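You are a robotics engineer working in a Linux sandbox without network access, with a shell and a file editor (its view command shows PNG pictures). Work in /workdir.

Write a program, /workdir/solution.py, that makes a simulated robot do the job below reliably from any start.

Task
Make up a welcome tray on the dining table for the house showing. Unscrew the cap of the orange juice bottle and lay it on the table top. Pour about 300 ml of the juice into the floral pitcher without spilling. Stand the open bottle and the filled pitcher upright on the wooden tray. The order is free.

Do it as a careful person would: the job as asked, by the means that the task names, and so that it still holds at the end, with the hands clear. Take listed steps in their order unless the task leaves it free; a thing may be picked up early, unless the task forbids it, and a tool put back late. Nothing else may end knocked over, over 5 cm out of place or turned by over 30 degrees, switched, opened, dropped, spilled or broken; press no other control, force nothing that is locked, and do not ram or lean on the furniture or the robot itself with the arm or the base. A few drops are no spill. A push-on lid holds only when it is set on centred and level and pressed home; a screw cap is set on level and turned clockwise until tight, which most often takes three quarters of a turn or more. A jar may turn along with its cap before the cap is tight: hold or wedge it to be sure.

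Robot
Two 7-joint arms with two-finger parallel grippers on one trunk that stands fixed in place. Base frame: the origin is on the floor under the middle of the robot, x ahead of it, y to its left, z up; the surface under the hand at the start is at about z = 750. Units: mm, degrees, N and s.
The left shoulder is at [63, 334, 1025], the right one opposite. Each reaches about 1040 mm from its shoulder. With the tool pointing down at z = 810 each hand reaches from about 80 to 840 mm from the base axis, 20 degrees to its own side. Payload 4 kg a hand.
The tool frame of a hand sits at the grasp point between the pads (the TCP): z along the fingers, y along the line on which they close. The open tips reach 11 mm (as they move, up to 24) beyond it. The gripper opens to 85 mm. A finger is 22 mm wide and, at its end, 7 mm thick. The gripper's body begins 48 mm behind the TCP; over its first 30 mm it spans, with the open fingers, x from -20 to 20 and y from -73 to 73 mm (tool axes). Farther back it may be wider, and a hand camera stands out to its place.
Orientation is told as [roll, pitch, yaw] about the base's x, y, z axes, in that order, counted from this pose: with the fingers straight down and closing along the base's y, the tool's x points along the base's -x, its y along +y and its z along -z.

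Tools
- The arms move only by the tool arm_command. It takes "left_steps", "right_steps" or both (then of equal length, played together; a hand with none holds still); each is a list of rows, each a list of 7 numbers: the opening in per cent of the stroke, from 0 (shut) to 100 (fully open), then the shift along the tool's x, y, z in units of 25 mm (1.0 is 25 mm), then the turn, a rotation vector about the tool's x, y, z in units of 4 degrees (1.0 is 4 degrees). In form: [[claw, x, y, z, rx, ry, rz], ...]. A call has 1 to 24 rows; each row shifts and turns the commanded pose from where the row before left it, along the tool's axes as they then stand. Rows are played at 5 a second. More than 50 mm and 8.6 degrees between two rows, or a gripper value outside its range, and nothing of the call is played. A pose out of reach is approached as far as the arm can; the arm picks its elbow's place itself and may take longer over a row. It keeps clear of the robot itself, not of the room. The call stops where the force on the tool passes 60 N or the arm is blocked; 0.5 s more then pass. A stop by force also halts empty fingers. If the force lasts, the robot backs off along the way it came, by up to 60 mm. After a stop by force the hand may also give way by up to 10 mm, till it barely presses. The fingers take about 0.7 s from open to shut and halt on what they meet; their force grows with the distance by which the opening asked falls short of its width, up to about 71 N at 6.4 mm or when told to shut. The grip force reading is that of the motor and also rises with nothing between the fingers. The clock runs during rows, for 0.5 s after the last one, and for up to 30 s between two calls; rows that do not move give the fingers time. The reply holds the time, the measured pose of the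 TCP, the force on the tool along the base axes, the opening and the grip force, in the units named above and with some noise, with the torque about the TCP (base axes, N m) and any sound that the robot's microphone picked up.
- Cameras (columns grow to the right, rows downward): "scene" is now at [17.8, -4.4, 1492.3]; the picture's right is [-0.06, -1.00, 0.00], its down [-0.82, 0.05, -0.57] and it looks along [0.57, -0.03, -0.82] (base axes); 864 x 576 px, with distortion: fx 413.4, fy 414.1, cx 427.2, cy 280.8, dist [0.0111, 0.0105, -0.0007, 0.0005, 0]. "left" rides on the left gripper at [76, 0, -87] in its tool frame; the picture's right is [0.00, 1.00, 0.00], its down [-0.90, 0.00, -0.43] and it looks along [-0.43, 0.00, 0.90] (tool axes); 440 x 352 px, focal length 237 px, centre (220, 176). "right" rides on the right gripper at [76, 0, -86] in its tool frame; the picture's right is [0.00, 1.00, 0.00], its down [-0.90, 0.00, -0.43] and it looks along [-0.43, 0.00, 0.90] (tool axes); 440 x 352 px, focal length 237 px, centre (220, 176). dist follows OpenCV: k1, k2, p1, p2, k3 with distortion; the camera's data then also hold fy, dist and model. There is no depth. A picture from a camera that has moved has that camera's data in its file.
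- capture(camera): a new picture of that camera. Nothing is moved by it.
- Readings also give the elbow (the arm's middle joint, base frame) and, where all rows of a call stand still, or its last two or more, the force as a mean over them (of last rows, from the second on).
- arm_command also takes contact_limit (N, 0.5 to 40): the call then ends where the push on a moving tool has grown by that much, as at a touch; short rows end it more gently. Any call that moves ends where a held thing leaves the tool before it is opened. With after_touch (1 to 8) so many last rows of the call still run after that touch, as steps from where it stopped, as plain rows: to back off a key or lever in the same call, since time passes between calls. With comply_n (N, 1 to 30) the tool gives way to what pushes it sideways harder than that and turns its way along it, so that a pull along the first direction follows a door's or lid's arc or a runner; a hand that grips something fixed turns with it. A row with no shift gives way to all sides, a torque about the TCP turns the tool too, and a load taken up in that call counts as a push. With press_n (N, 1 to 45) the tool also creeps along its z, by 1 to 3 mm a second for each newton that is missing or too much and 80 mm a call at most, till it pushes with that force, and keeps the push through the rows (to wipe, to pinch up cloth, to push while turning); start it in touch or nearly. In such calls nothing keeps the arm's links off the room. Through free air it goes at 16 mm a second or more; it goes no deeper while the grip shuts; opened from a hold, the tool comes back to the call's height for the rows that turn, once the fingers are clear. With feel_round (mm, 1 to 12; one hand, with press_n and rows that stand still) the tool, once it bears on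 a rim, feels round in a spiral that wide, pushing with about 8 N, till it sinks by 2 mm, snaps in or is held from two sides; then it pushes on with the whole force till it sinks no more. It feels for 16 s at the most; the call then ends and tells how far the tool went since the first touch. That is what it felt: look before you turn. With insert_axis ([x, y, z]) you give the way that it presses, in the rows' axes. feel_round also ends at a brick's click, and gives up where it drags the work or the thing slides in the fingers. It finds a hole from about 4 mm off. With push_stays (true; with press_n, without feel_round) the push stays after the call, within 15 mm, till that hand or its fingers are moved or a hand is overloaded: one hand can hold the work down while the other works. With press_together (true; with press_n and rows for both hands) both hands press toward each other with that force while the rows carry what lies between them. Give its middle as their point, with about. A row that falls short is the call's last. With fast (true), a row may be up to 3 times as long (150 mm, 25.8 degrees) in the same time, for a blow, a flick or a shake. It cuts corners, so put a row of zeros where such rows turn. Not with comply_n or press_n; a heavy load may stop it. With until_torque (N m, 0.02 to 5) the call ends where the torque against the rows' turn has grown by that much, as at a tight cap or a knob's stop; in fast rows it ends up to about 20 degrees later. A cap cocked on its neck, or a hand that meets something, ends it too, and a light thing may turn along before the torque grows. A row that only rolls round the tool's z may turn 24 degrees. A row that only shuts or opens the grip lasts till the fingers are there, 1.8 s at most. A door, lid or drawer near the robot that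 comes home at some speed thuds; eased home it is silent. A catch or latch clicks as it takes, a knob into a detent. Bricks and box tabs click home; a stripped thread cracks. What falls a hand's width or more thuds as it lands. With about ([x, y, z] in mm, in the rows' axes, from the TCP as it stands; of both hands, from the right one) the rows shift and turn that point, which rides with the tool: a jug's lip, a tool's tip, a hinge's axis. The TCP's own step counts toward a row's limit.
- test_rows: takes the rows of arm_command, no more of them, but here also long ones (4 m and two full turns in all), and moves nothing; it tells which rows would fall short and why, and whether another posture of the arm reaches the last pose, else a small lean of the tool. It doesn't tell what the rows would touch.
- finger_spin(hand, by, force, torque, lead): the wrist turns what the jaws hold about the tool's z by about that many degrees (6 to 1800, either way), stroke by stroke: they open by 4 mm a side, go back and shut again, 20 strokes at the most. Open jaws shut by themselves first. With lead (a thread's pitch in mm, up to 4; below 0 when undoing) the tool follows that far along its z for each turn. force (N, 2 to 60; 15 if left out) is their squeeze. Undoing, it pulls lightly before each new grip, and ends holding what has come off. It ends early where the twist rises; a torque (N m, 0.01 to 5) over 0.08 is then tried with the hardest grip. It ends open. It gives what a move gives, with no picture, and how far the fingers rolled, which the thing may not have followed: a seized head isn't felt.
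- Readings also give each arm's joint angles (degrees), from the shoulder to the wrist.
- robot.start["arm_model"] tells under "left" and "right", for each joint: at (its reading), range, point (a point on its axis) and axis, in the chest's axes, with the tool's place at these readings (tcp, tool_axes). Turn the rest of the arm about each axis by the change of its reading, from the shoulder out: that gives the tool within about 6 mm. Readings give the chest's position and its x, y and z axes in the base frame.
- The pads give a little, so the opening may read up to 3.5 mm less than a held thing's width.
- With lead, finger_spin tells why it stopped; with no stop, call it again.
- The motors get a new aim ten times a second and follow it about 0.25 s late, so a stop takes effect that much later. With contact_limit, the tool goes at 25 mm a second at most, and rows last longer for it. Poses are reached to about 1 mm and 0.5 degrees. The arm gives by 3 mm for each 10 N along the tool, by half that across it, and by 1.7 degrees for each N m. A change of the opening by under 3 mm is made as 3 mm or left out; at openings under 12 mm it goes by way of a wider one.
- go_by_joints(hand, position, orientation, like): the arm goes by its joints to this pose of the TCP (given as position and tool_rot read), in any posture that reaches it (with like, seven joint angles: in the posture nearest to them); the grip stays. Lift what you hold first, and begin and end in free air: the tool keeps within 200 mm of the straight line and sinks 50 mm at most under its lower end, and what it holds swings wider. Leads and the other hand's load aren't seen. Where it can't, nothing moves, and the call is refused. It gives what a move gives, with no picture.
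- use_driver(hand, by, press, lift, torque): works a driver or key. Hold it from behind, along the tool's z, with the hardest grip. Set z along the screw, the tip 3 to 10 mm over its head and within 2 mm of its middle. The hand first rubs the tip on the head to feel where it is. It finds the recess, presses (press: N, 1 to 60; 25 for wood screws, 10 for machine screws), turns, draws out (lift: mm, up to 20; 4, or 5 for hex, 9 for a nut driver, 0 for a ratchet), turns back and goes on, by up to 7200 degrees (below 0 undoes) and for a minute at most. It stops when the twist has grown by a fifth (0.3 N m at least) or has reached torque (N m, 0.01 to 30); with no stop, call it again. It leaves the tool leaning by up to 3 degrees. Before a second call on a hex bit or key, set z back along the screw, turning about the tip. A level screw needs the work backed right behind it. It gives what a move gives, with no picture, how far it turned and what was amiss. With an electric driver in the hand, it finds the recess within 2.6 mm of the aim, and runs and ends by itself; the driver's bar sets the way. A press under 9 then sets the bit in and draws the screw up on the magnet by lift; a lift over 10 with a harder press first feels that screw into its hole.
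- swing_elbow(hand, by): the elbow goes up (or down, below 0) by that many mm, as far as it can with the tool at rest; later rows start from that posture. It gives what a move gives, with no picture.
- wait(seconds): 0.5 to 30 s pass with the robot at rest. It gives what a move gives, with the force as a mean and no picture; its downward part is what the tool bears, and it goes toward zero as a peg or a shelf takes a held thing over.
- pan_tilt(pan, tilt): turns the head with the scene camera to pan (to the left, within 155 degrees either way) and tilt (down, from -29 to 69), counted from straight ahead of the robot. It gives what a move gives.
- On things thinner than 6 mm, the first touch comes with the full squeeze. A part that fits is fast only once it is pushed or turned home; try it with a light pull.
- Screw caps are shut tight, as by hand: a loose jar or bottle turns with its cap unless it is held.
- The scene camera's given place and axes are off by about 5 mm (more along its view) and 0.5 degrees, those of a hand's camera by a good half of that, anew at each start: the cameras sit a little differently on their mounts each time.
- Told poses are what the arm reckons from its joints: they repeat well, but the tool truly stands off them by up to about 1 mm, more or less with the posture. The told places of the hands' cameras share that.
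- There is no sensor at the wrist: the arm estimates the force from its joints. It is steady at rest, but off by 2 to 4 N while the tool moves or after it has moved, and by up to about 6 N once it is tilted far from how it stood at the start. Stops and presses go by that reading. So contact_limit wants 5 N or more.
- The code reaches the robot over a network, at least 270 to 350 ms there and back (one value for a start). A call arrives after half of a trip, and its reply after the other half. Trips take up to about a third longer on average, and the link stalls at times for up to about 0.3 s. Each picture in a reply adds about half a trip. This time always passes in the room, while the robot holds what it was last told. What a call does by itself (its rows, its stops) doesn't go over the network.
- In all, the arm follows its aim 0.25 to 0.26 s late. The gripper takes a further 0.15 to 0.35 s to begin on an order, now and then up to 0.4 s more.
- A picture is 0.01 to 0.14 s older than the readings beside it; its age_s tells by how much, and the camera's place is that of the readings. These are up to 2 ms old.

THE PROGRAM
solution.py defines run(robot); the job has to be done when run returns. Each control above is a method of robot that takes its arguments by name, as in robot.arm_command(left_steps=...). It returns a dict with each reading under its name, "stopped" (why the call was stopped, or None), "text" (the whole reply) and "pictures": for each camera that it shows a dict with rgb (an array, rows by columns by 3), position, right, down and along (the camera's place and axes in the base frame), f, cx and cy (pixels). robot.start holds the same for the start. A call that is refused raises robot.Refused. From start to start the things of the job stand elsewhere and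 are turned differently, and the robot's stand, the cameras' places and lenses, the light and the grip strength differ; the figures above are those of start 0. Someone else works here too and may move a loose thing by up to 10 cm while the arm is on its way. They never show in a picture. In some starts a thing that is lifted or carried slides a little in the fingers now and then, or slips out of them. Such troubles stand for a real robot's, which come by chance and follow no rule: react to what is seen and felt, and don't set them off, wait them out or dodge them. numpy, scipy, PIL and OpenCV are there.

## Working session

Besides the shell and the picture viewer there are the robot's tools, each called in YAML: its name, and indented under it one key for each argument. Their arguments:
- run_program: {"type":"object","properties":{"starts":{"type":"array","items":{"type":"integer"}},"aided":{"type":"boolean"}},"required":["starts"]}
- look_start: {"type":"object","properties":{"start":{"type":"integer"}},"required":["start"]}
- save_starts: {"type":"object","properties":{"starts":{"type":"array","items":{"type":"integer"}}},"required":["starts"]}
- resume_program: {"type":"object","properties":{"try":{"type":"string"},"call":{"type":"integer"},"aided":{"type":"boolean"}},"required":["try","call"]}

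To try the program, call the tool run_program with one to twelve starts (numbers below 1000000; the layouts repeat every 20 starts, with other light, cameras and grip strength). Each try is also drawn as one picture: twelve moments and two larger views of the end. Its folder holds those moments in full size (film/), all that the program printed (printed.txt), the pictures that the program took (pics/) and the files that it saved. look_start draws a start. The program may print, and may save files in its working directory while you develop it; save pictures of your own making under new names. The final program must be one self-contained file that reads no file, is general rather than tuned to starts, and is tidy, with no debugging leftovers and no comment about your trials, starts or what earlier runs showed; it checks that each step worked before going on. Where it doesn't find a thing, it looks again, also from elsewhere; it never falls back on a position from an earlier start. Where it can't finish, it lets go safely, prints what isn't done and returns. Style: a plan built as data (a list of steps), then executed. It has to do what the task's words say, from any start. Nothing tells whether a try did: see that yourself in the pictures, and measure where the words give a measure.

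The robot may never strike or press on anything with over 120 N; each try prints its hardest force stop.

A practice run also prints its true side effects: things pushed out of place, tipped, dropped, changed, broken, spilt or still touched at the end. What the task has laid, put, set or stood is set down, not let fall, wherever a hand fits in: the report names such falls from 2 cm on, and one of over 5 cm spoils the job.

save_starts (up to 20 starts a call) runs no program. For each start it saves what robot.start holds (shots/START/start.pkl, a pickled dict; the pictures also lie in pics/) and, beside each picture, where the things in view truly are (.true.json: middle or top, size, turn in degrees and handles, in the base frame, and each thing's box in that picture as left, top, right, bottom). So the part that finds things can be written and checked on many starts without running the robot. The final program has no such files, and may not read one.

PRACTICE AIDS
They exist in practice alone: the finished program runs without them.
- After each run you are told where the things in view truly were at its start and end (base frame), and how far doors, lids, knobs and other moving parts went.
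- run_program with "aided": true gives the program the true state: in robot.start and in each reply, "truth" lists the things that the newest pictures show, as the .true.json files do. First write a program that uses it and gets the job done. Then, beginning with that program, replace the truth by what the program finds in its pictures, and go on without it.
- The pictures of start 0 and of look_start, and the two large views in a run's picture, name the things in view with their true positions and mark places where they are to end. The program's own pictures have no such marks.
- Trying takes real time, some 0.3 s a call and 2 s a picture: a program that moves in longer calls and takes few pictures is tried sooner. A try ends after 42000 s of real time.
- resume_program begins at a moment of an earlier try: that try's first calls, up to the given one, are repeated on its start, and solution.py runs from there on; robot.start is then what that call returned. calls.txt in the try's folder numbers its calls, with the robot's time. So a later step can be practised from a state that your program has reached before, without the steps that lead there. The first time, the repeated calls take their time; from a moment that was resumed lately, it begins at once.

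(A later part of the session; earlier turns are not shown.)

View /workdir/v/m8.png

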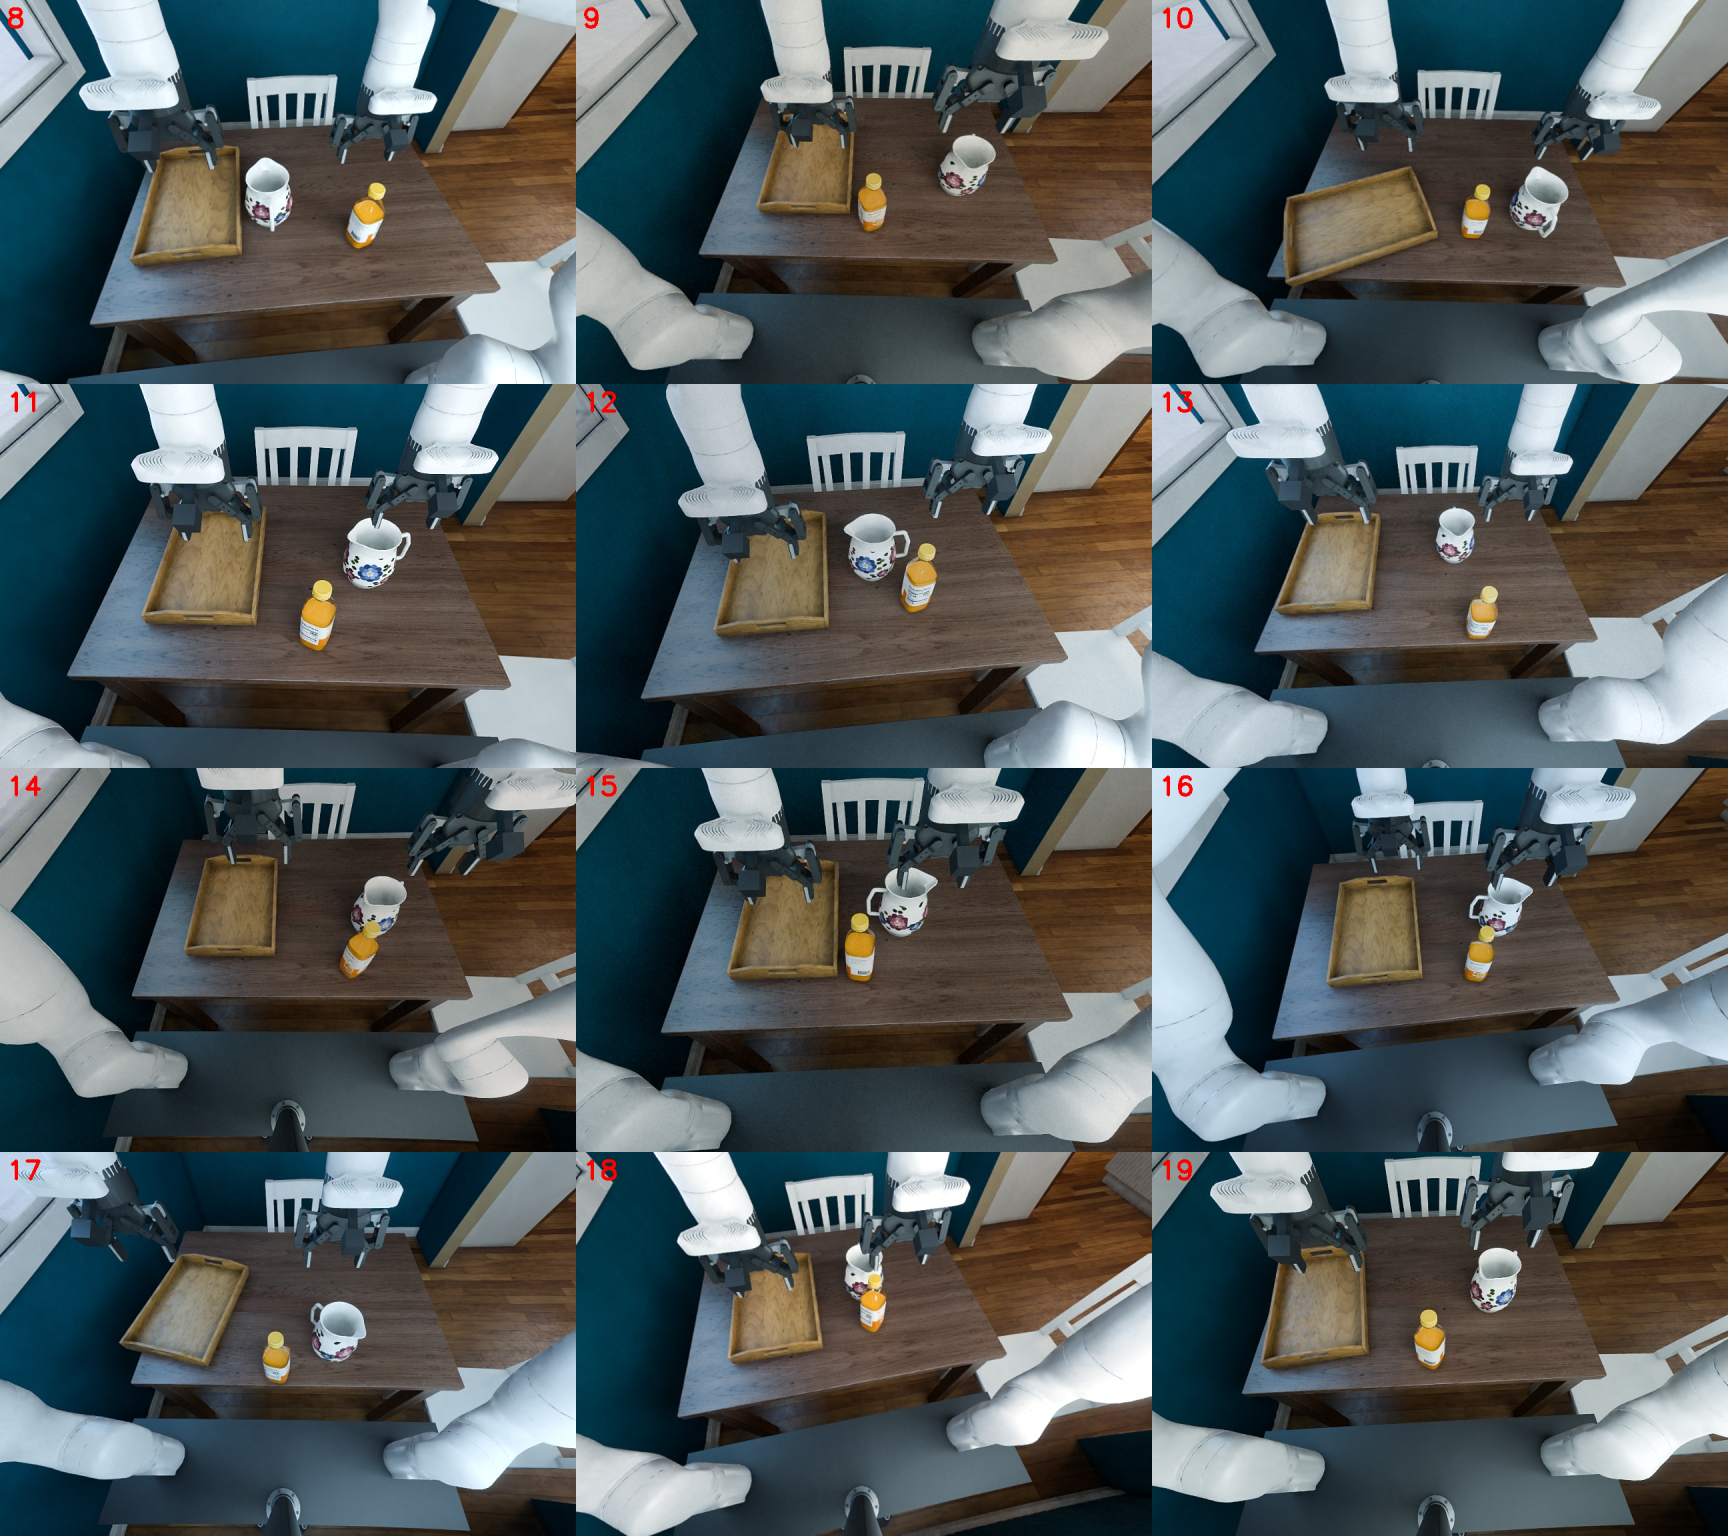

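View /workdir/v/b.png

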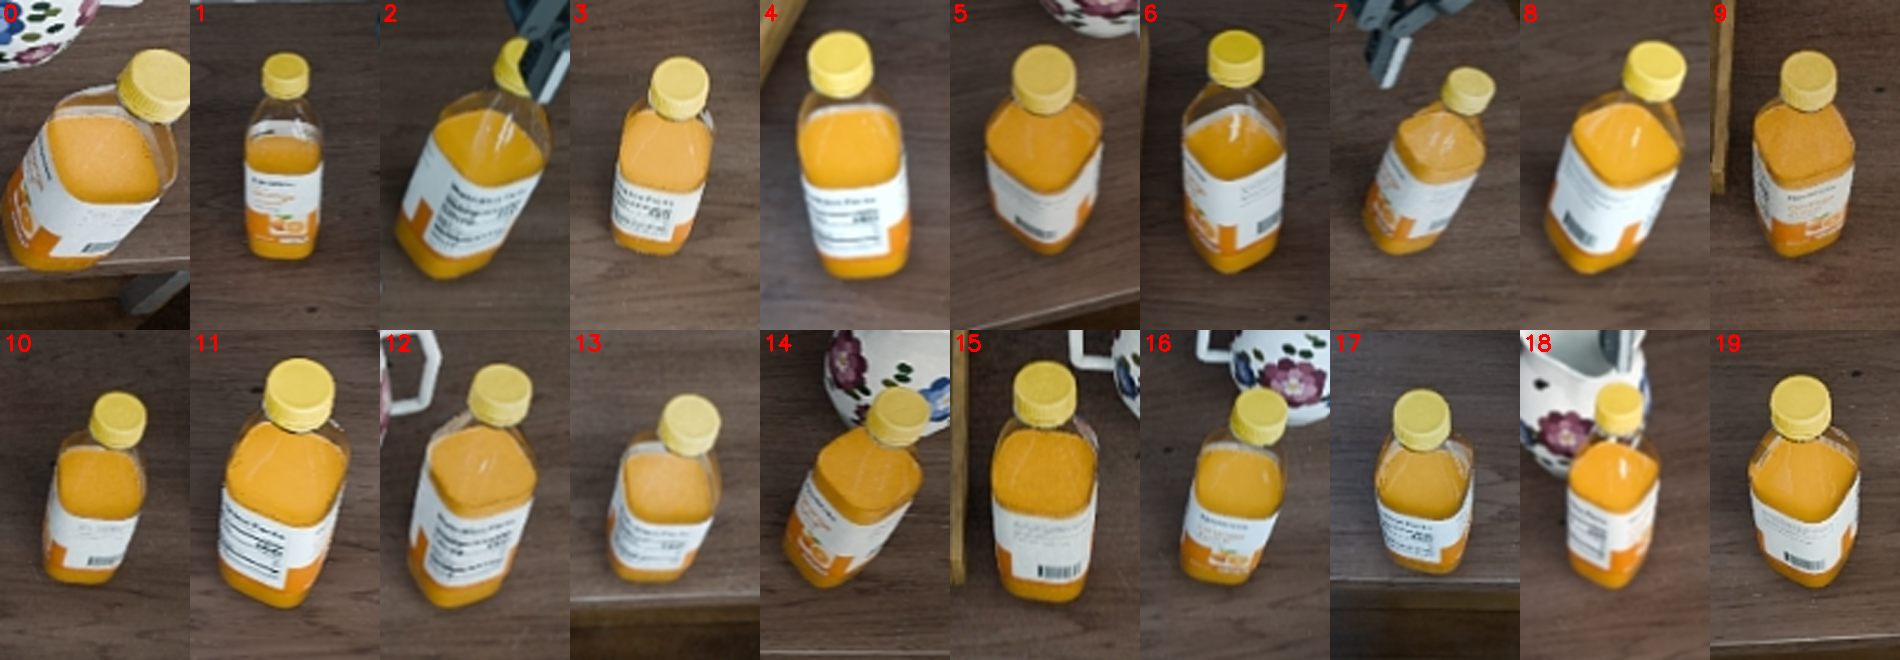

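View /workdir/v/p.png

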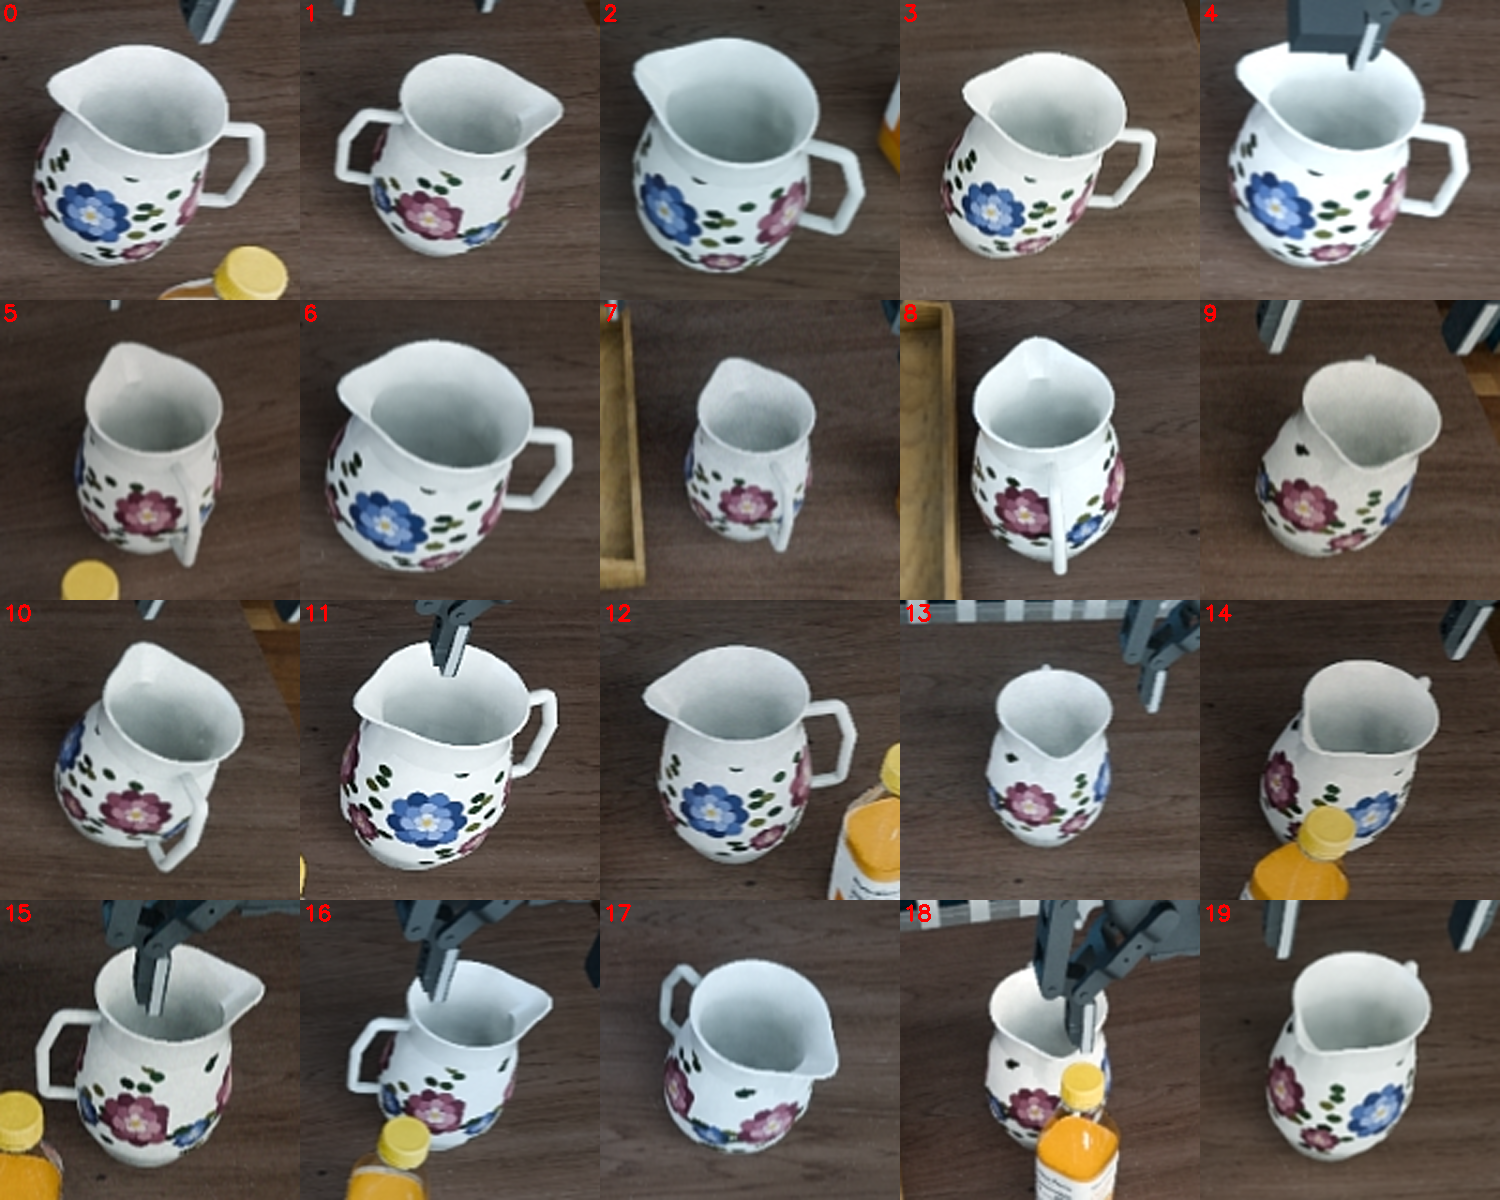

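```bash
cd /workdir; cat > solution.py <<'EOF'
import numpy as np, os, time, pickle
from scipy.spatial.transform import Rotation as Rot
R0=np.diag([-1.,1,-1])
def pose(r,h):
    return np.array(r[h+'_position'],float), Rot.from_euler('xyz',r[h+'_tool_rot'],degrees=True).as_matrix()@R0
def frame(z,x):
    z=np.array(z,float);z/=np.linalg.norm(z);x=np.array(x,float);x=x-z*(x@z);x/=np.linalg.norm(x)
    return np.column_stack([x,np.cross(z,x),z])
def rows(p0,Ra,p1,Rb,claw,step=45,ang=8):
    rv=Rot.from_matrix(Ra.T@Rb).as_rotvec(degrees=True)
    n=max(1,int(np.ceil(max(np.linalg.norm(p1-p0)/step,np.linalg.norm(rv)/ang))))
    out=[];R=Ra
    for i in range(n):
        out.append([claw,*(R.T@(p1-p0)/n/25),*(rv/n/4)]); R=R@Rot.from_rotvec(rv/n,degrees=True).as_matrix()
    return [[float(v) for v in r] for r in out]
def run(robot):
    print(os.getcwd(), os.listdir('.'), os.path.exists('/workdir/shots'))
    print([a for a in dir(robot) if not a.startswith('_')])
    r=robot.start
    print(r.get('truth'))
    def go(h,p,R,claw=100):
        nonlocal r
        rs=rows(*pose(r,h),np.array(p,float),R,claw)
        for k in range(0,len(rs),24):
            t=time.time()
            r=robot.arm_command(**{h+'_steps':rs[k:k+24]})
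            print('>>',h,p,round(time.time()-t,2),list(r['pictures']));print(r['text'])
    rs=rows(*pose(r,'left'),np.array([900,400,1100.]),R0,100)
    print(robot.test_rows(left_steps=rs))
    go('left',[400,300,1150],R0)
    go('right',[420,-303,1100],R0)
    r2=robot.capture(camera='right'); print(r2['text'], list(r2))
    r2=robot.capture(camera='scene')
    print(r2.get('truth'))
    r=robot.wait(seconds=1); print(r['text'])
    t=robot.pan_tilt(pan=40,tilt=10); print(t['text'], list(t['pictures']))
    t=robot.pan_tilt(pan=-50,tilt=20)
    t=robot.pan_tilt(pan=0,tilt=50)
    R=frame([0,1,-0.2],[0,0,1])
    r=robot.go_by_joints(hand='right',position=[400,-520,1000],orientation=[float(v) for v in Rot.from_matrix(R@R0.T).as_euler('xyz',degrees=True)])
    print(r['text'])
    robot.capture(camera='right');robot.capture(camera='scene')
EOF
```

```text
(no output)
```

run_program:
  starts: [0]
  aided: true

```text
start 0: the program ran to its end; ended at 21 s after 12 calls; force stops 0; side effects: none; picture: runs/002_start0/film.png
truly, at the start (base frame, mm): orange juice bottle middle [301.0, -303.0, 866.0], turned 178.0 degrees; dining table top top [670.0, -90.0, 750.0], turned 90.0 degrees; floral pitcher middle [495.0, -317.0, 843.0], turned -105.0 degrees; wooden tray middle [545.0, 298.0, 781.0], turned -9.0 degrees; lid middle [301.0, -303.0, 979.0], turned 178.0 degrees
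truly, at the end (base frame, mm): orange juice bottle middle [301.0, -303.0, 866.0], turned 178.0 degrees; dining table top top [670.0, -90.0, 750.0], turned 90.0 degrees; floral pitcher middle [495.0, -317.0, 843.0], turned -105.0 degrees; wooden tray middle [545.0, 298.0, 781.0], turned -9.0 degrees; lid middle [301.0, -303.0, 979.0], turned 178.0 degrees
centre': [545.0, 298.0, 781.0], 'size': [460.0, 310.0, 62.0], 'yaw': -9.0, 'tilt': 0, 'foot_top_z': [750.0, 812.0], 'handles': [[323.0, 334.0, 806.0], [767.0, 262.0, 806.0]]}, {'name': 'lid', 'centre': [301.0, -303.0, 979.0], 'size': [41.0, 41.0, 15.0], 'yaw': 178.0, 'tilt': 0, 'foot_top_z': [971.0, 986.0]}]
time: 9.2
left_position: [399.6, 299.6, 1150.5]
left_tool_rot: [0.0, 0.0, 0.1]
left_force: [-0.2, -0.7, -0.6]
left_mean force: [-0.17, -0.72, -0.64]
left_ft_torque: [0.01, -0.06, -0.11]
left_grip_width: 85.3
left_grip_force: 0.0
left_joint angles: [10.8, 3.5, 6.4, 83.7, -0.4, 92.8, 175.5]
left_elbow: [87.1, 330.1, 1445.0]
right_position: [419.5, -303.0, 1099.6]
right_tool_rot: [0.0, 0.0, 0.0]
right_force: [-0.7, -1.1, -0.3]
right_mean force: [-0.71, -1.06, -0.35]
right_ft_torque: [0.25, -0.03, -0.04]
right_grip_width: 85.3
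right_grip_force: 0.0
right_joint angles: [-0.2, 6.7, -5.0, 89.4, 0.6, 83.9, 175.2]
right_elbow: [109.0, -336.1, 1443.1]
chest position: [0.0, 0.1, 1024.9]
chest axes: [[1.0, 0.0, 0.0], [0.0, 1.0, 0.0], [0.0, 0.0, 1.0]]
head pan, tilt: [-3.4, 55.2]
time: 11.0
left_position: [399.6, 299.6, 1150.5]
left_tool_rot: [0.0, 0.0, 0.1]
left_force: [-0.1, -0.7, -0.5]
left_ft_torque: [0.01, -0.06, -0.12]
left_grip_width: 85.3
left_grip_force: 0.1
left_joint angles: [10.8, 3.5, 6.4, 83.7, -0.4, 92.8, 175.5]
left_elbow: [87.1, 330.1, 1445.0]
right_position: [419.5, -303.0, 1099.6]
right_tool_rot: [0.0, 0.0, 0.0]
right_force: [-0.7, -1.0, -0.3]
right_ft_torque: [0.23, -0.02, -0.04]
right_grip_width: 85.3
right_grip_force: 0.1
right_joint angles: [-0.2, 6.7, -5.0, 89.4, 0.6, 83.9, 175.2]
right_elbow: [109.0, -336.1, 1443.1]
chest position: [0.0, 0.1, 1024.9]
chest axes: [[1.0, 0.0, 0.0], [0.0, 1.0, 0.0], [0.0, 0.0, 1.0]]
head pan, tilt: [40.1, 10.0] []
time: 19.8
left_position: [399.6, 299.5, 1150.5]
left_tool_rot: [0.0, 0.0, 0.1]
left_force: [0.5, 0.2, 0.5]
left_ft_torque: [-0.12, 0.05, -0.11]
left_grip_width: 85.3
left_grip_force: 0.0
left_joint angles: [10.8, 3.5, 6.4, 83.7, -0.4, 92.8, 175.5]
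left_elbow: [87.1, 330.1, 1445.0]
right_position: [400.0, -520.3, 1000.2]
right_tool_rot: [1.4, 78.5, -88.8]
right_force: [2.0, -0.5, -1.3]
right_ft_torque: [0.6, 0.08, 0.51]
right_grip_width: 85.3
right_grip_force: 0.1
right_joint angles: [-77.6, 67.5, -50.4, 70.3, -16.8, 106.1, 120.9]
right_elbow: [135.1, -709.0, 1191.0]
chest position: [0.0, 0.1, 1024.9]
chest axes: [[1.0, -0.0001, 0.0], [0.0001, 1.0, 0.0], [0.0, 0.0, 1.0]]
head pan, tilt: [-0.1, 49.9]
```

```bash
cd /workdir; ls -R runs/002_start0; cat runs/002_start0/calls.txt; head -c 3800 runs/002_start0/printed.txt | grep -v -e chest -e ft_t
```

```text
runs/002_start0:
calls.txt
film
film.png
pics
printed.txt
solution.py

runs/002_start0/film:
00_0s.png
01_6s.png
02_6s.png
03_7s.png
04_7s.png
05_13s.png
06_13s.png
07_20s.png
08_20s.png
09_21s.png
10_21s.png
11_21s.png

runs/002_start0/pics:
000_left.json
000_left.png
000_right.json
000_right.png
000_scene.json
000_scene.png
005_right.json
005_right.png
006_scene.json
006_scene.png
014_right.json
014_right.png
015_scene.json
015_scene.png
1 0.2 s test_rows
2 2.6 s arm_command
3 6.3 s arm_command
4 6.6 s capture
5 7.1 s capture
6 9.2 s wait
7 11.0 s pan_tilt
8 13.4 s pan_tilt
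9 15.4 s pan_tilt
10 19.8 s go_by_joints
11 20.2 s capture
12 20.7 s capture
/workdir/runs/002_start0 ['.link', 'solution.py', 'printed.txt', 'pics'] True
['Refused', 'start']
[{'name': 'orange juice bottle', 'centre': [301.0, -303.0, 866.0], 'size': [74.0, 74.0, 233.0], 'yaw': 178.0, 'tilt': 0, 'foot_top_z': [750.0, 983.0]}, {'name': 'dining table top', 'top': [670.0, -90.0, 750.0], 'size': [1084.0, 784.0], 'yaw': 90.0}, {'name': 'floral pitcher', 'centre': [495.0, -317.0, 843.0], 'size': [200.0, 146.0, 186.0], 'yaw': -105.0, 'tilt': 0, 'foot_top_z': [750.0, 936.0]}, {'name': 'wooden tray', 'centre': [545.0, 298.0, 781.0], 'size': [460.0, 310.0, 62.0], 'yaw': -9.0, 'tilt': 0, 'foot_top_z': [750.0, 812.0], 'handles': [[323.0, 334.0, 806.0], [767.0, 262.0, 806.0]]}, {'name': 'lid', 'centre': [301.0, -303.0, 979.0], 'size': [41.0, 41.0, 15.0], 'yaw': 178.0, 'tilt': 0, 'foot_top_z': [971.0, 986.0]}]
{'stopped': None, 'text': 'left hand would fall short: row 6, 7, 8, 9, 10, 11, 12, 13 (row 6: joint 6 at its end (1 is at the shoulder); short by 12.0 mm and 0.0 degrees; no clear posture reaches the last pose from here)', 'left hand would fall short': 'row 6, 7, 8, 9, 10, 11, 12, 13 (row 6: joint 6 at its end (1 is at the shoulder); short by 12.0 mm and 0.0 degrees; no clear posture reaches the last pose from here)', 'truth': [{'name': 'orange juice bottle', 'centre': [301.0, -303.0, 866.0], 'size': [74.0, 74.0, 233.0], 'yaw': 178.0, 'tilt': 0, 'foot_top_z': [750.0, 983.0]}, {'name': 'dining table top', 'top': [670.0, -90.0, 750.0], 'size': [1084.0, 784.0], 'yaw': 90.0}, {'name': 'floral pitcher', 'centre': [495.0, -317.0, 843.0], 'size': [200.0, 146.0, 186.0], 'yaw': -105.0, 'tilt': 0, 'foot_top_z': [750.0, 936.0]}, {'name': 'wooden tray', 'centre': [545.0, 298.0, 781.0], 'size':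 [460.0, 310.0, 62.0], 'yaw': -9.0, 'tilt': 0, 'foot_top_z': [750.0, 812.0], 'handles': [[323.0, 334.0, 806.0], [767.0, 262.0, 806.0]]}, {'name': 'lid', 'centre': [301.0, -303.0, 979.0], 'size': [41.0, 41.0, 15.0], 'yaw': 178.0, 'tilt': 0, 'foot_top_z': [971.0, 986.0]}], 'pictures': {}}
>> left [400, 300, 1150] 1.78 []
time: 2.6
left_position: [399.5, 300.5, 1150.6]
left_force: [-0.3, -0.1, 0.0]
left_grip_width: 85.3
left_grip_force: 0.1
left_joint angles: [10.6, 3.4, 6.5, 83.8, -0.5, 92.7, 175.7]
left_elbow: [86.1, 330.8, 1445.0]
right_position: [296.3, -231.5, 1223.9]
right_tool_rot: [0.0, 0.0, 0.0]
right_force: [0.3, -0.9, 0.1]
right_grip_width: 85.3
right_grip_force: 0.0
right_joint angles: [64.4, -8.8, 33.3, 80.4, 5.0, 107.0, 150.0]
right_elbow: [39.0, -388.2, 1441.2]
left joints allow a turn about the tool's z of: [0.0, -350.0]
head pan, tilt: [-3.4, 55.2]
>> right [420, -303, 1100] 2.73 []
time: 6.3
left_position: [399.6, 299.6, 1150.5]
left_force: [-0.1, -0.7, -0.6]
left_grip_width: 85.3
left_grip_force: 0.1
left_joint angles: [10.8, 3.5, 6.4, 83.7, -0.4, 92.8, 175.5]
left_elbow: [87.1, 330.1, 1445.0]
right_position: [419.5, -303.1, 1099.8]
right_tool_rot: [0.0, 0.1, 0.0]
right_force: [-0.7, -1.1, -0.3]
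right_grip_width: 85.3
right_grip_force: 0.0
right_joint angles: [-0.3, 6.8, -5.1, 89.4, 0.6, 84.0, 175.2]
right_elbow: [109.0, -336.1, 1443.1]
right joints allow a turn about the tool's z of: [350.0, 0.0]
head pan, tilt: [-3.4, 55.2]
taken ['stopped', 'text', 'taken', 'truth', 'pictures']
[{'name': 'orange juice bottle', 'centre': [301.0, -303.0, 866.0], 'size': [74.0, 74.0, 233.0], 'yaw': 178.0, 'tilt': 0, 'foot_top_z':
```

View /workdir/runs/002_start0/film.png

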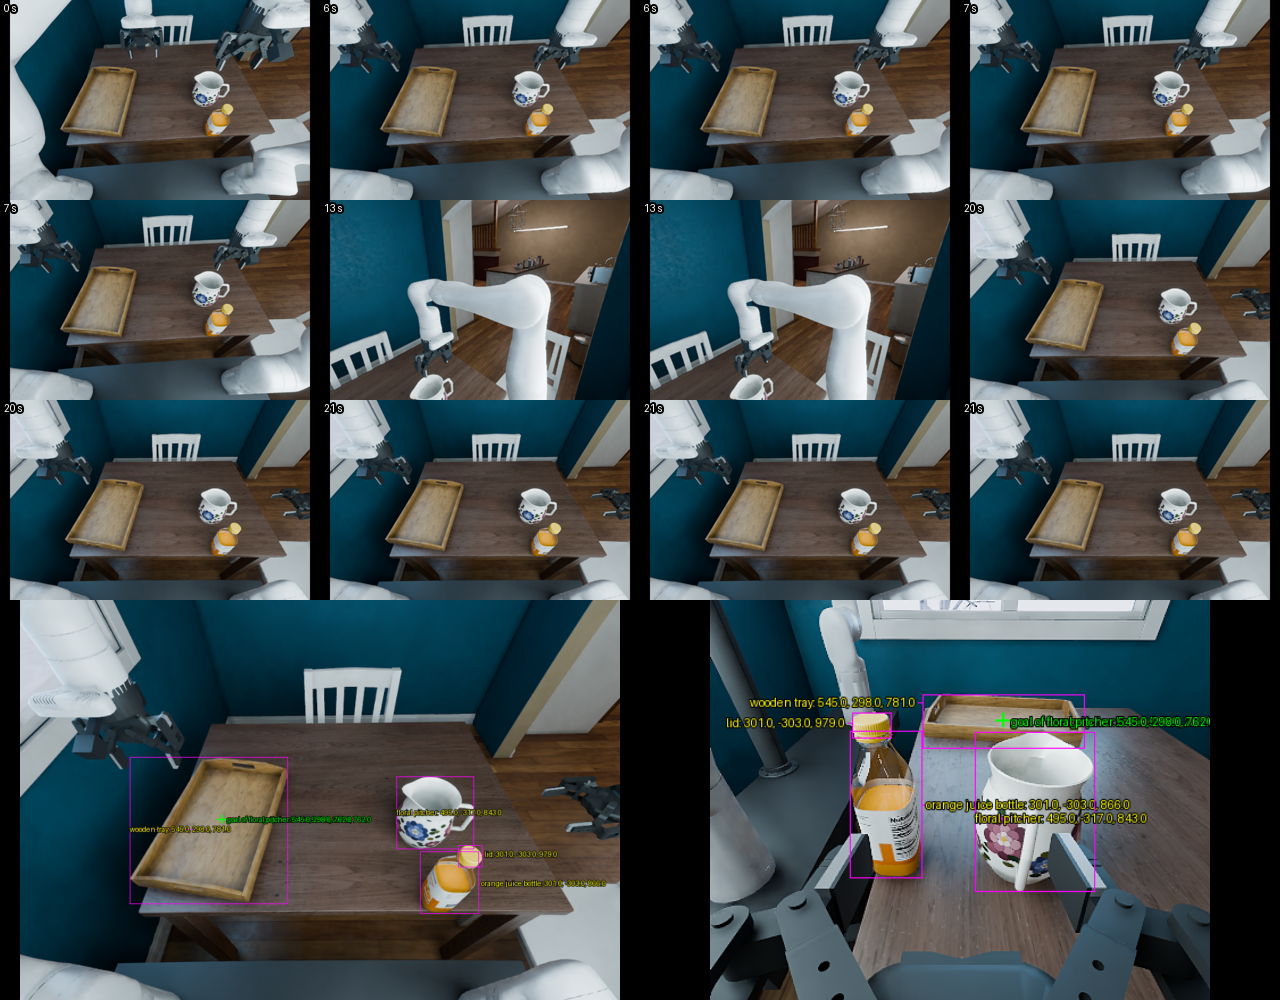

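```bash
cd /workdir; mkdir -p dev; cat > dev/k0.py <<'EOF'
import pickle,numpy as np
from scipy.spatial.transform import Rotation as Rot
np.set_printoptions(precision=3,suppress=True)
for s in (0,5):
  d=pickle.load(open(f'shots/{s}/start.pkl','rb'))
  for h in ('left','right'):
    m=d['arm_model'][h]
    R=np.eye(3);t=np.zeros(3)
    print(h)
    for i in range(7):
        p=R@m['point'][i]+t; a=R@m['axis'][i]
        print(i,p,a)
        Ri=Rot.from_rotvec(-a/np.linalg.norm(a)*m['at'][i],degrees=True).as_matrix()
        R=Ri@R; t=Ri@(t-p)+p
    print(R@m['tcp']+t, (R@np.array(m['tool_axes']).T).T)
EOF
python3 dev/k0.py
```

```text
left
0 [  60.   330.  -128.4] [ 0.  0. -1.]
1 [ 59.959 335.36   -0.   ] [0. 1. 0.]
2 [ 60.01  341.814 210.356] [-0. -0.  1.]
3 [ 59.974 335.428 420.768] [0. 1. 0.]
4 [ 60.006 329.017 629.249] [-0.  0.  1.]
5 [ 59.975 328.832 735.186] [ 0.  1. -0.]
6 [ 59.971 328.659 902.586] [-0. -0.  1.]
[  59.983  328.597 1044.686] [[-1.  0. -0.]
 [-0. -1. -0.]
 [-0. -0.  1.]]
right
0 [  60.  -330.  -128.4] [0. 0. 1.]
1 [  60.037 -335.413    0.   ] [-0.  1.  0.]
2 [  60.031 -341.723  210.383] [-0.  0. -1.]
3 [  60.013 -335.394  420.735] [0. 1. 0.]
4 [  59.969 -328.984  629.223] [ 0. -0. -1.]
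5 [  60.01  -328.784  735.115] [ 0.  1. -0.]
6 [  59.994 -328.623  902.515] [-0.  0. -1.]
[  60.024 -328.568 1044.615] [[-1.  0.  0.]
 [-0. -1. -0.]
 [ 0. -0.  1.]]
left
0 [  60.   330.  -128.4] [ 0.  0. -1.]
1 [ 59.94  335.348  -0.   ] [0. 1. 0.]
2 [ 60.023 341.74  210.386] [0. 0. 1.]
3 [ 60.059 335.413 420.751] [0. 1. 0.]
4 [ 60.013 329.011 629.111] [0. 0. 1.]
5 [ 60.082 328.856 735.057] [-0.  1. -0.]
6 [ 60.01  328.631 902.458] [ 0. -0.  1.]
[  60.022  328.585 1044.558] [[-1. -0.  0.]
 [ 0. -1. -0.]
 [ 0. -0.  1.]]
right
0 [  60.  -330.  -128.4] [0. 0. 1.]
1 [  59.957 -335.401   -0.   ] [-0.  1.  0.]
2 [  59.956 -341.764  210.345] [ 0.  0. -1.]
3 [  59.955 -335.363  420.746] [-0.  1. -0.]
4 [  59.943 -329.059  629.224] [ 0.  0. -1.]
5 [  59.933 -328.855  735.141] [ 0.  1. -0.]
6 [  59.888 -328.637  902.542] [ 0. -0. -1.]
[  59.861 -328.549 1044.642] [[-1. -0. -0.]
 [ 0. -1.  0.]
 [-0.  0.  1.]]
```

```bash
cd /workdir; cat > dev/lib.py <<'EOF'
import numpy as np, cv2, json, pickle
from scipy.spatial.transform import Rotation as Rot
np.set_printoptions(precision=2,suppress=True,linewidth=160)
R0=np.diag([-1.,1,-1])
def pose(r,h):
    return np.array(r[h+'_position'],float), Rot.from_euler('xyz',r[h+'_tool_rot'],degrees=True).as_matrix()@R0
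def frame(z,x):
    z=np.array(z,float);z/=np.linalg.norm(z);x=np.array(x,float);x=x-z*(x@z);x/=np.linalg.norm(x)
    return np.column_stack([x,np.cross(z,x),z])
def rz(a): return Rot.from_euler('z',a,degrees=True).as_matrix()
def ry(a): return Rot.from_euler('y',a,degrees=True).as_matrix()
def rx(a): return Rot.from_euler('x',a,degrees=True).as_matrix()
def aim(heading,dip,roll=0):
    """tool z along heading, dipped below level; roll 0: camera on top"""
    return rz(heading)@ry(90+dip)@rz(180+roll)
def rpy(R): return [float(v) for v in Rot.from_matrix(R@R0.T).as_euler('xyz',degrees=True)]
def rows(p0,Ra,p1,Rb,claw,step=45,ang=8):
    rv=Rot.from_matrix(Ra.T@Rb).as_rotvec(degrees=True)
    n=max(1,int(np.ceil(max(np.linalg.norm(p1-p0)/step,np.linalg.norm(rv)/ang))))
    out=[];R=Ra
    for i in range(n):
        out.append([claw,*(R.T@(p1-p0)/n/25),*(rv/n/4)]); R=R@Rot.from_rotvec(rv/n,degrees=True).as_matrix()
    return [[float(v) for v in r] for r in out]
class Bot:
    def __init__(s,robot):
        s.robot=robot; s.r=robot.start; s.claw={'left':100,'right':100}; s.truth={}; s.upd(s.r)
    def upd(s,r):
        if 'left_position' in r: s.r=r
        for t in r.get('truth',[]): s.truth[t['name']]=t
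        return r
    def pose(s,h): return pose(s.r,h)
    def show(s,h,tag=''):
        r=s.r;print(f"t={r['time']:.1f} {tag} {h} p",r[h+'_position'],'rot',r[h+'_tool_rot'],'F',r.get(h+'_mean force',r[h+'_force']),'T',r[h+'_ft_torque'],'w',r[h+'_grip_width'],r[h+'_grip_force'],'q',r[h+'_joint angles'],'STOP '+str(r['stopped']) if r['stopped'] else '',r.get('sound',''))
    def go(s,h,p,R=None,step=45,ang=8,**kw):
        p0,Ra=s.pose(h)
        rs=rows(p0,Ra,np.array(p,float),Ra if R is None else R,s.claw[h],step,ang)
        for k in range(0,len(rs),24):
            s.upd(s.robot.arm_command(**{h+'_steps':rs[k:k+24]},**kw))
            if s.r['stopped']: break
        s.show(h,'go')
    def grip(s,h,c):
        s.claw[h]=c; s.upd(s.robot.arm_command(**{h+'_steps':[[c,0,0,0,0,0,0]]})); s.show(h,'grip')
    def joints(s,h,p,R,like=None):
        kw={} if like is None else {'like':[float(v) for v in like]}
        try:
            s.upd(s.robot.go_by_joints(hand=h,position=[float(v) for v in p],orientation=rpy(R),**kw)); s.show(h,'joints')
        except s.robot.Refused as e: print('REFUSED',e)
    def cap(s,c):
        return s.upd(s.robot.capture(camera=c))['pictures'][c]
    def wait(s,t,h='right'):
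        s.upd(s.robot.wait(seconds=t)); s.show(h,'wait')
class Cam:
    def __init__(s,d):
        s.p=np.array(d['position'],float); s.R=np.array([d['right'],d['down'],d['along']],float)
        s.f=np.array([d['f'],d.get('fy',d['f'])]); s.c=np.array([d['cx'],d['cy']]); s.k=np.array(d.get('dist',np.zeros(5)),float); s.rgb=d.get('rgb')
    def proj(s,P):
        q=(np.asarray(P,float)-s.p)@s.R.T; x=q[...,0]/q[...,2]; y=q[...,1]/q[...,2]; r2=x*x+y*y;k=s.k
        g=1+r2*(k[0]+r2*(k[1]+r2*k[4]))
        return np.stack([x*g+2*k[2]*x*y+k[3]*(r2+2*x*x),y*g+k[2]*(r2+2*y*y)+2*k[3]*x*y],-1)*s.f+s.c
    def ray(s,uv):
        uv=np.asarray(uv,float);K=np.array([[s.f[0],0,s.c[0]],[0,s.f[1],s.c[1]],[0,0,1]])
        n=cv2.undistortPoints(uv.reshape(-1,1,2),K,s.k).reshape(uv.shape)
        return np.concatenate([n,np.ones(n.shape[:-1]+(1,))],-1)@s.R
    def on_z(s,uv,z):
        d=s.ray(uv); return s.p+d*((z-s.p[2])/d[...,2:])
def load(path):
    d=json.load(open(path+'.json')); d['rgb']=cv2.imread(path+'.png')[...,::-1].copy(); return d
EOF
cat > solution.py <<'EOF'
import sys; sys.path.insert(0,'/workdir/dev')
from lib import *
def run(robot):
    b=Bot(robot)
    B=np.array(b.truth['orange juice bottle']['centre']); P=np.array(b.truth['floral pitcher']['centre'])
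    b.go('left',[380,300,1150],R0@rz(-90))
    b.go('right',[420,-303,1150],R0@rz(90))
    b.cap('scene')
    def look(T,h,dip,dist,z):
        R=aim(h,dip); p=np.array([T[0],T[1],z])-R[:,2]*dist
        return p,R
    # pitcher at (666,-100), yaw 0; bottle (319,-151)
    p,R=look(P,90,0,150,1000); b.joints('right',p,R); b.cap('right'); b.cap('scene')
    p,R=look(P,90,0,150,850); b.go('right',p,R); b.cap('right'); b.cap('scene')
    R=aim(90,-12); b.go('right',[P[0],P[1]-160,880],R); b.cap('right')
    R=aim(90,0); b.go('right',[P[0],P[1]-200,880],R)
    b.go('right',[B[0]+30,B[1]-220,880],R)
    R=aim(87,0); b.go('right',np.array([B[0],B[1],860])-R[:,2]*130,R); b.cap('right'); b.cap('scene')
    R=aim(87,-12); b.go('right',np.array([B[0],B[1],910])-R[:,2]*130,R); b.cap('right')
    R=aim(87,0); b.go('right',np.array([B[0],B[1],950])-R[:,2]*90,R); b.cap('right')
    # hands look at each other
    b.go('right',np.array([B[0]+80,B[1]-130,1100]),aim(90,0))
    b.go('right',[430,-60,1100],aim(90,0))
    b.joints('left',[480,100,1000],aim(0,90)); b.cap('right'); b.cap('scene')
    b.go('left',[480,100,1000],aim(0,90,90)); b.cap('right')
    b.grip('left',0); b.cap('right'); b.cap('left')
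    b.grip('left',100)
    b.go('right',[430,-150,1100],aim(90,0))
    b.joints('right',[P[0]-70,P[1]-30,1040],aim(20,75)); b.cap('right')
EOF
```

```text
(no output)
```

run_program:
  starts: [13]
  aided: true

```text
start 13: the program ran to its end; ended at 52 s after 34 calls; force stops 0; side effects: none; picture: runs/003_start13/film.png
truly, at the start (base frame, mm): orange juice bottle middle [319.0, -151.0, 866.0], turned -3.0 degrees; dining table top top [670.0, 10.0, 750.0], turned 90.0 degrees; floral pitcher middle [666.0, -100.0, 843.0], turned 0.0 degrees; wooden tray middle [630.0, 374.0, 781.0], turned -178.0 degrees; lid middle [319.0, -151.0, 979.0], turned -3.0 degrees
truly, at the end (base frame, mm): orange juice bottle middle [319.0, -151.0, 866.0], turned -3.0 degrees; dining table top top [670.0, 10.0, 750.0], turned 90.0 degrees; floral pitcher middle [666.0, -100.0, 843.0], turned 0.0 degrees; wooden tray middle [630.0, 374.0, 781.0], turned -178.0 degrees
6.1, -249.5, 851.1] rot [159.9, 89.9, 70.0] F [2.0, 3.2, 2.5] T [-0.47, -0.35, 0.5] w 85.2 0.2 q [-32.0, 88.9, -33.5, 47.7, -45.6, 91.1, 127.3]  
t=15.5 go right p [665.9, -259.9, 879.1] rot [179.1, 78.0, 89.1] F [2.6, 3.4, 1.2] T [-0.07, -0.44, 0.45] w 85.2 0.1 q [-32.6, 94.3, -38.0, 43.3, -49.4, 97.9, 125.9]  
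t=17.2 go right p [665.9, -300.8, 880.3] rot [-71.4, 89.5, -161.5] F [1.4, 3.7, 2.0] T [-0.43, -0.32, 0.34] w 85.2 0.1 q [-35.0, 87.5, -33.4, 43.3, -44.6, 96.9, 122.4]  
t=19.7 go right p [348.0, -370.2, 879.0] rot [103.8, 90.0, 13.3] F [2.4, 4.0, 1.0] T [-0.21, -0.27, 0.54] w 85.2 0.1 q [-67.4, 71.6, -24.8, 100.4, -28.5, 86.6, 155.0]  
t=21.1 go right p [312.5, -280.2, 859.6] rot [113.5, 89.7, 21.0] F [1.4, 3.0, 1.9] T [-0.38, -0.24, 0.27] w 85.2 0.0 q [-73.6, 78.8, -34.1, 117.1, -24.6, 63.5, 155.6]  
t=23.3 go right p [312.8, -278.7, 883.0] rot [179.4, 78.1, 86.5] F [1.8, 3.2, 1.5] T [-0.2, -0.3, 0.31] w 85.2 0.1 q [-74.8, 86.0, -35.1, 114.7, -25.5, 70.1, 156.1]  
t=25.1 go right p [313.9, -240.7, 950.5] rot [-68.7, 90.0, -161.8] F [1.4, 4.3, 1.7] T [-0.33, -0.38, 0.13] w 85.2 0.1 q [-73.8, 67.8, -42.8, 127.8, -34.2, 59.6, 152.9]  
t=27.2 go right p [398.8, -280.7, 1099.6] rot [-42.7, 89.6, -132.7] F [0.6, 3.4, 0.7] T [-0.14, -0.42, 0.15] w 85.2 0.1 q [-71.4, 50.9, -54.2, 108.1, -42.4, 81.7, 129.0]  
t=29.0 go right p [430.6, -60.3, 1100.6] rot [165.4, 89.6, 75.5] F [1.8, 2.9, 1.7] T [-0.34, -0.42, 0.33] w 85.2 0.0 q [-46.0, 52.3, -62.4, 118.4, -67.1, 51.1, 142.7]  
t=35.1 joints left p [479.6, 100.0, 1000.5] rot [0.0, 0.1, 180.0] F [0.7, 1.6, 0.3] T [-0.5, 0.21, 0.21] w 85.2 0.0 q [48.1, 26.6, 30.5, 83.4, -13.7, 73.6, -16.5]  
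t=39.2 go left p [479.6, 99.8, 1000.0] rot [0.1, 0.1, 89.8] F [0.6, 1.0, 1.0] T [-0.29, -0.01, 0.23] w 85.2 0.0 q [36.0, 25.2, 11.6, 82.9, -5.3, 72.5, 66.2]  
t=41.8 grip left p [479.6, 100.0, 1000.0] rot [0.1, 0.1, 90.0] F [0.33, 1.03, 0.91] T [-0.29, -0.08, 0.22] w 0.0 44.6 q [36.1, 25.3, 11.6, 82.8, -5.3, 72.5, 66.1]  
t=44.7 grip left p [479.6, 99.9, 1000.0] rot [0.1, 0.1, 90.0] F [0.33, 0.98, 0.95] T [-0.26, -0.05, 0.22] w 85.2 0.0 q [36.1, 25.3, 11.6, 82.8, -5.3, 72.5, 66.1]  
t=45.9 go right p [430.0, -150.3, 1099.8] rot [159.1, 89.8, 68.9] F [1.3, 3.8, 2.3] T [-0.3, -0.32, 0.19] w 85.2 0.1 q [-56.9, 51.1, -58.6, 115.1, -55.6, 63.2, 135.5]  
t=51.8 joints right p [595.9, -130.5, 1039.9] rot [0.0, 14.9, -160.1] F [-1.4, 0.9, 1.6] T [-0.18, -0.23, -0.01] w 85.2 0.1 q [-124.7, -61.0, -72.5, 74.4, -76.0, 102.3, 45.3]
```

```bash
cd /workdir; cat > dev/mont.py <<'EOF'
import sys,glob,cv2,numpy as np,os
# usage: mont.py out cols scale files...
out,cols,sc=sys.argv[1],int(sys.argv[2]),float(sys.argv[3])
ims=[]
for f in sys.argv[4:]:
    im=cv2.imread(f); im=cv2.resize(im,None,fx=sc,fy=sc,interpolation=cv2.INTER_CUBIC if sc>1 else cv2.INTER_AREA)
    cv2.putText(im,os.path.basename(f)[:-4],(4,16),0,0.55,(0,0,255),2); ims.append(im)
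H=max(i.shape[0] for i in ims);W=max(i.shape[1] for i in ims)
ims=[cv2.copyMakeBorder(i,0,H-i.shape[0],0,W-i.shape[1],0) for i in ims]
while len(ims)%cols: ims.append(np.zeros((H,W,3),np.uint8))
cv2.imwrite(out,np.vstack([np.hstack(ims[k:k+cols]) for k in range(0,len(ims),cols)]))
EOF
ls runs/003_start13/pics/*.png | xargs -n1 basename | tr '\n' ' '; python3 dev/mont.py v/a.png 4 1 $(ls runs/003_start13/pics/*_right.png runs/003_start13/pics/*_left.png | grep -v 000_)
```

```text
000_left.png 000_right.png 000_scene.png 004_scene.png 006_right.png 007_scene.png 009_right.png 010_scene.png 012_right.png 017_right.png 018_scene.png 020_right.png 022_right.png 028_right.png 029_scene.png 031_right.png 034_right.png 035_left.png 040_right.png 
```

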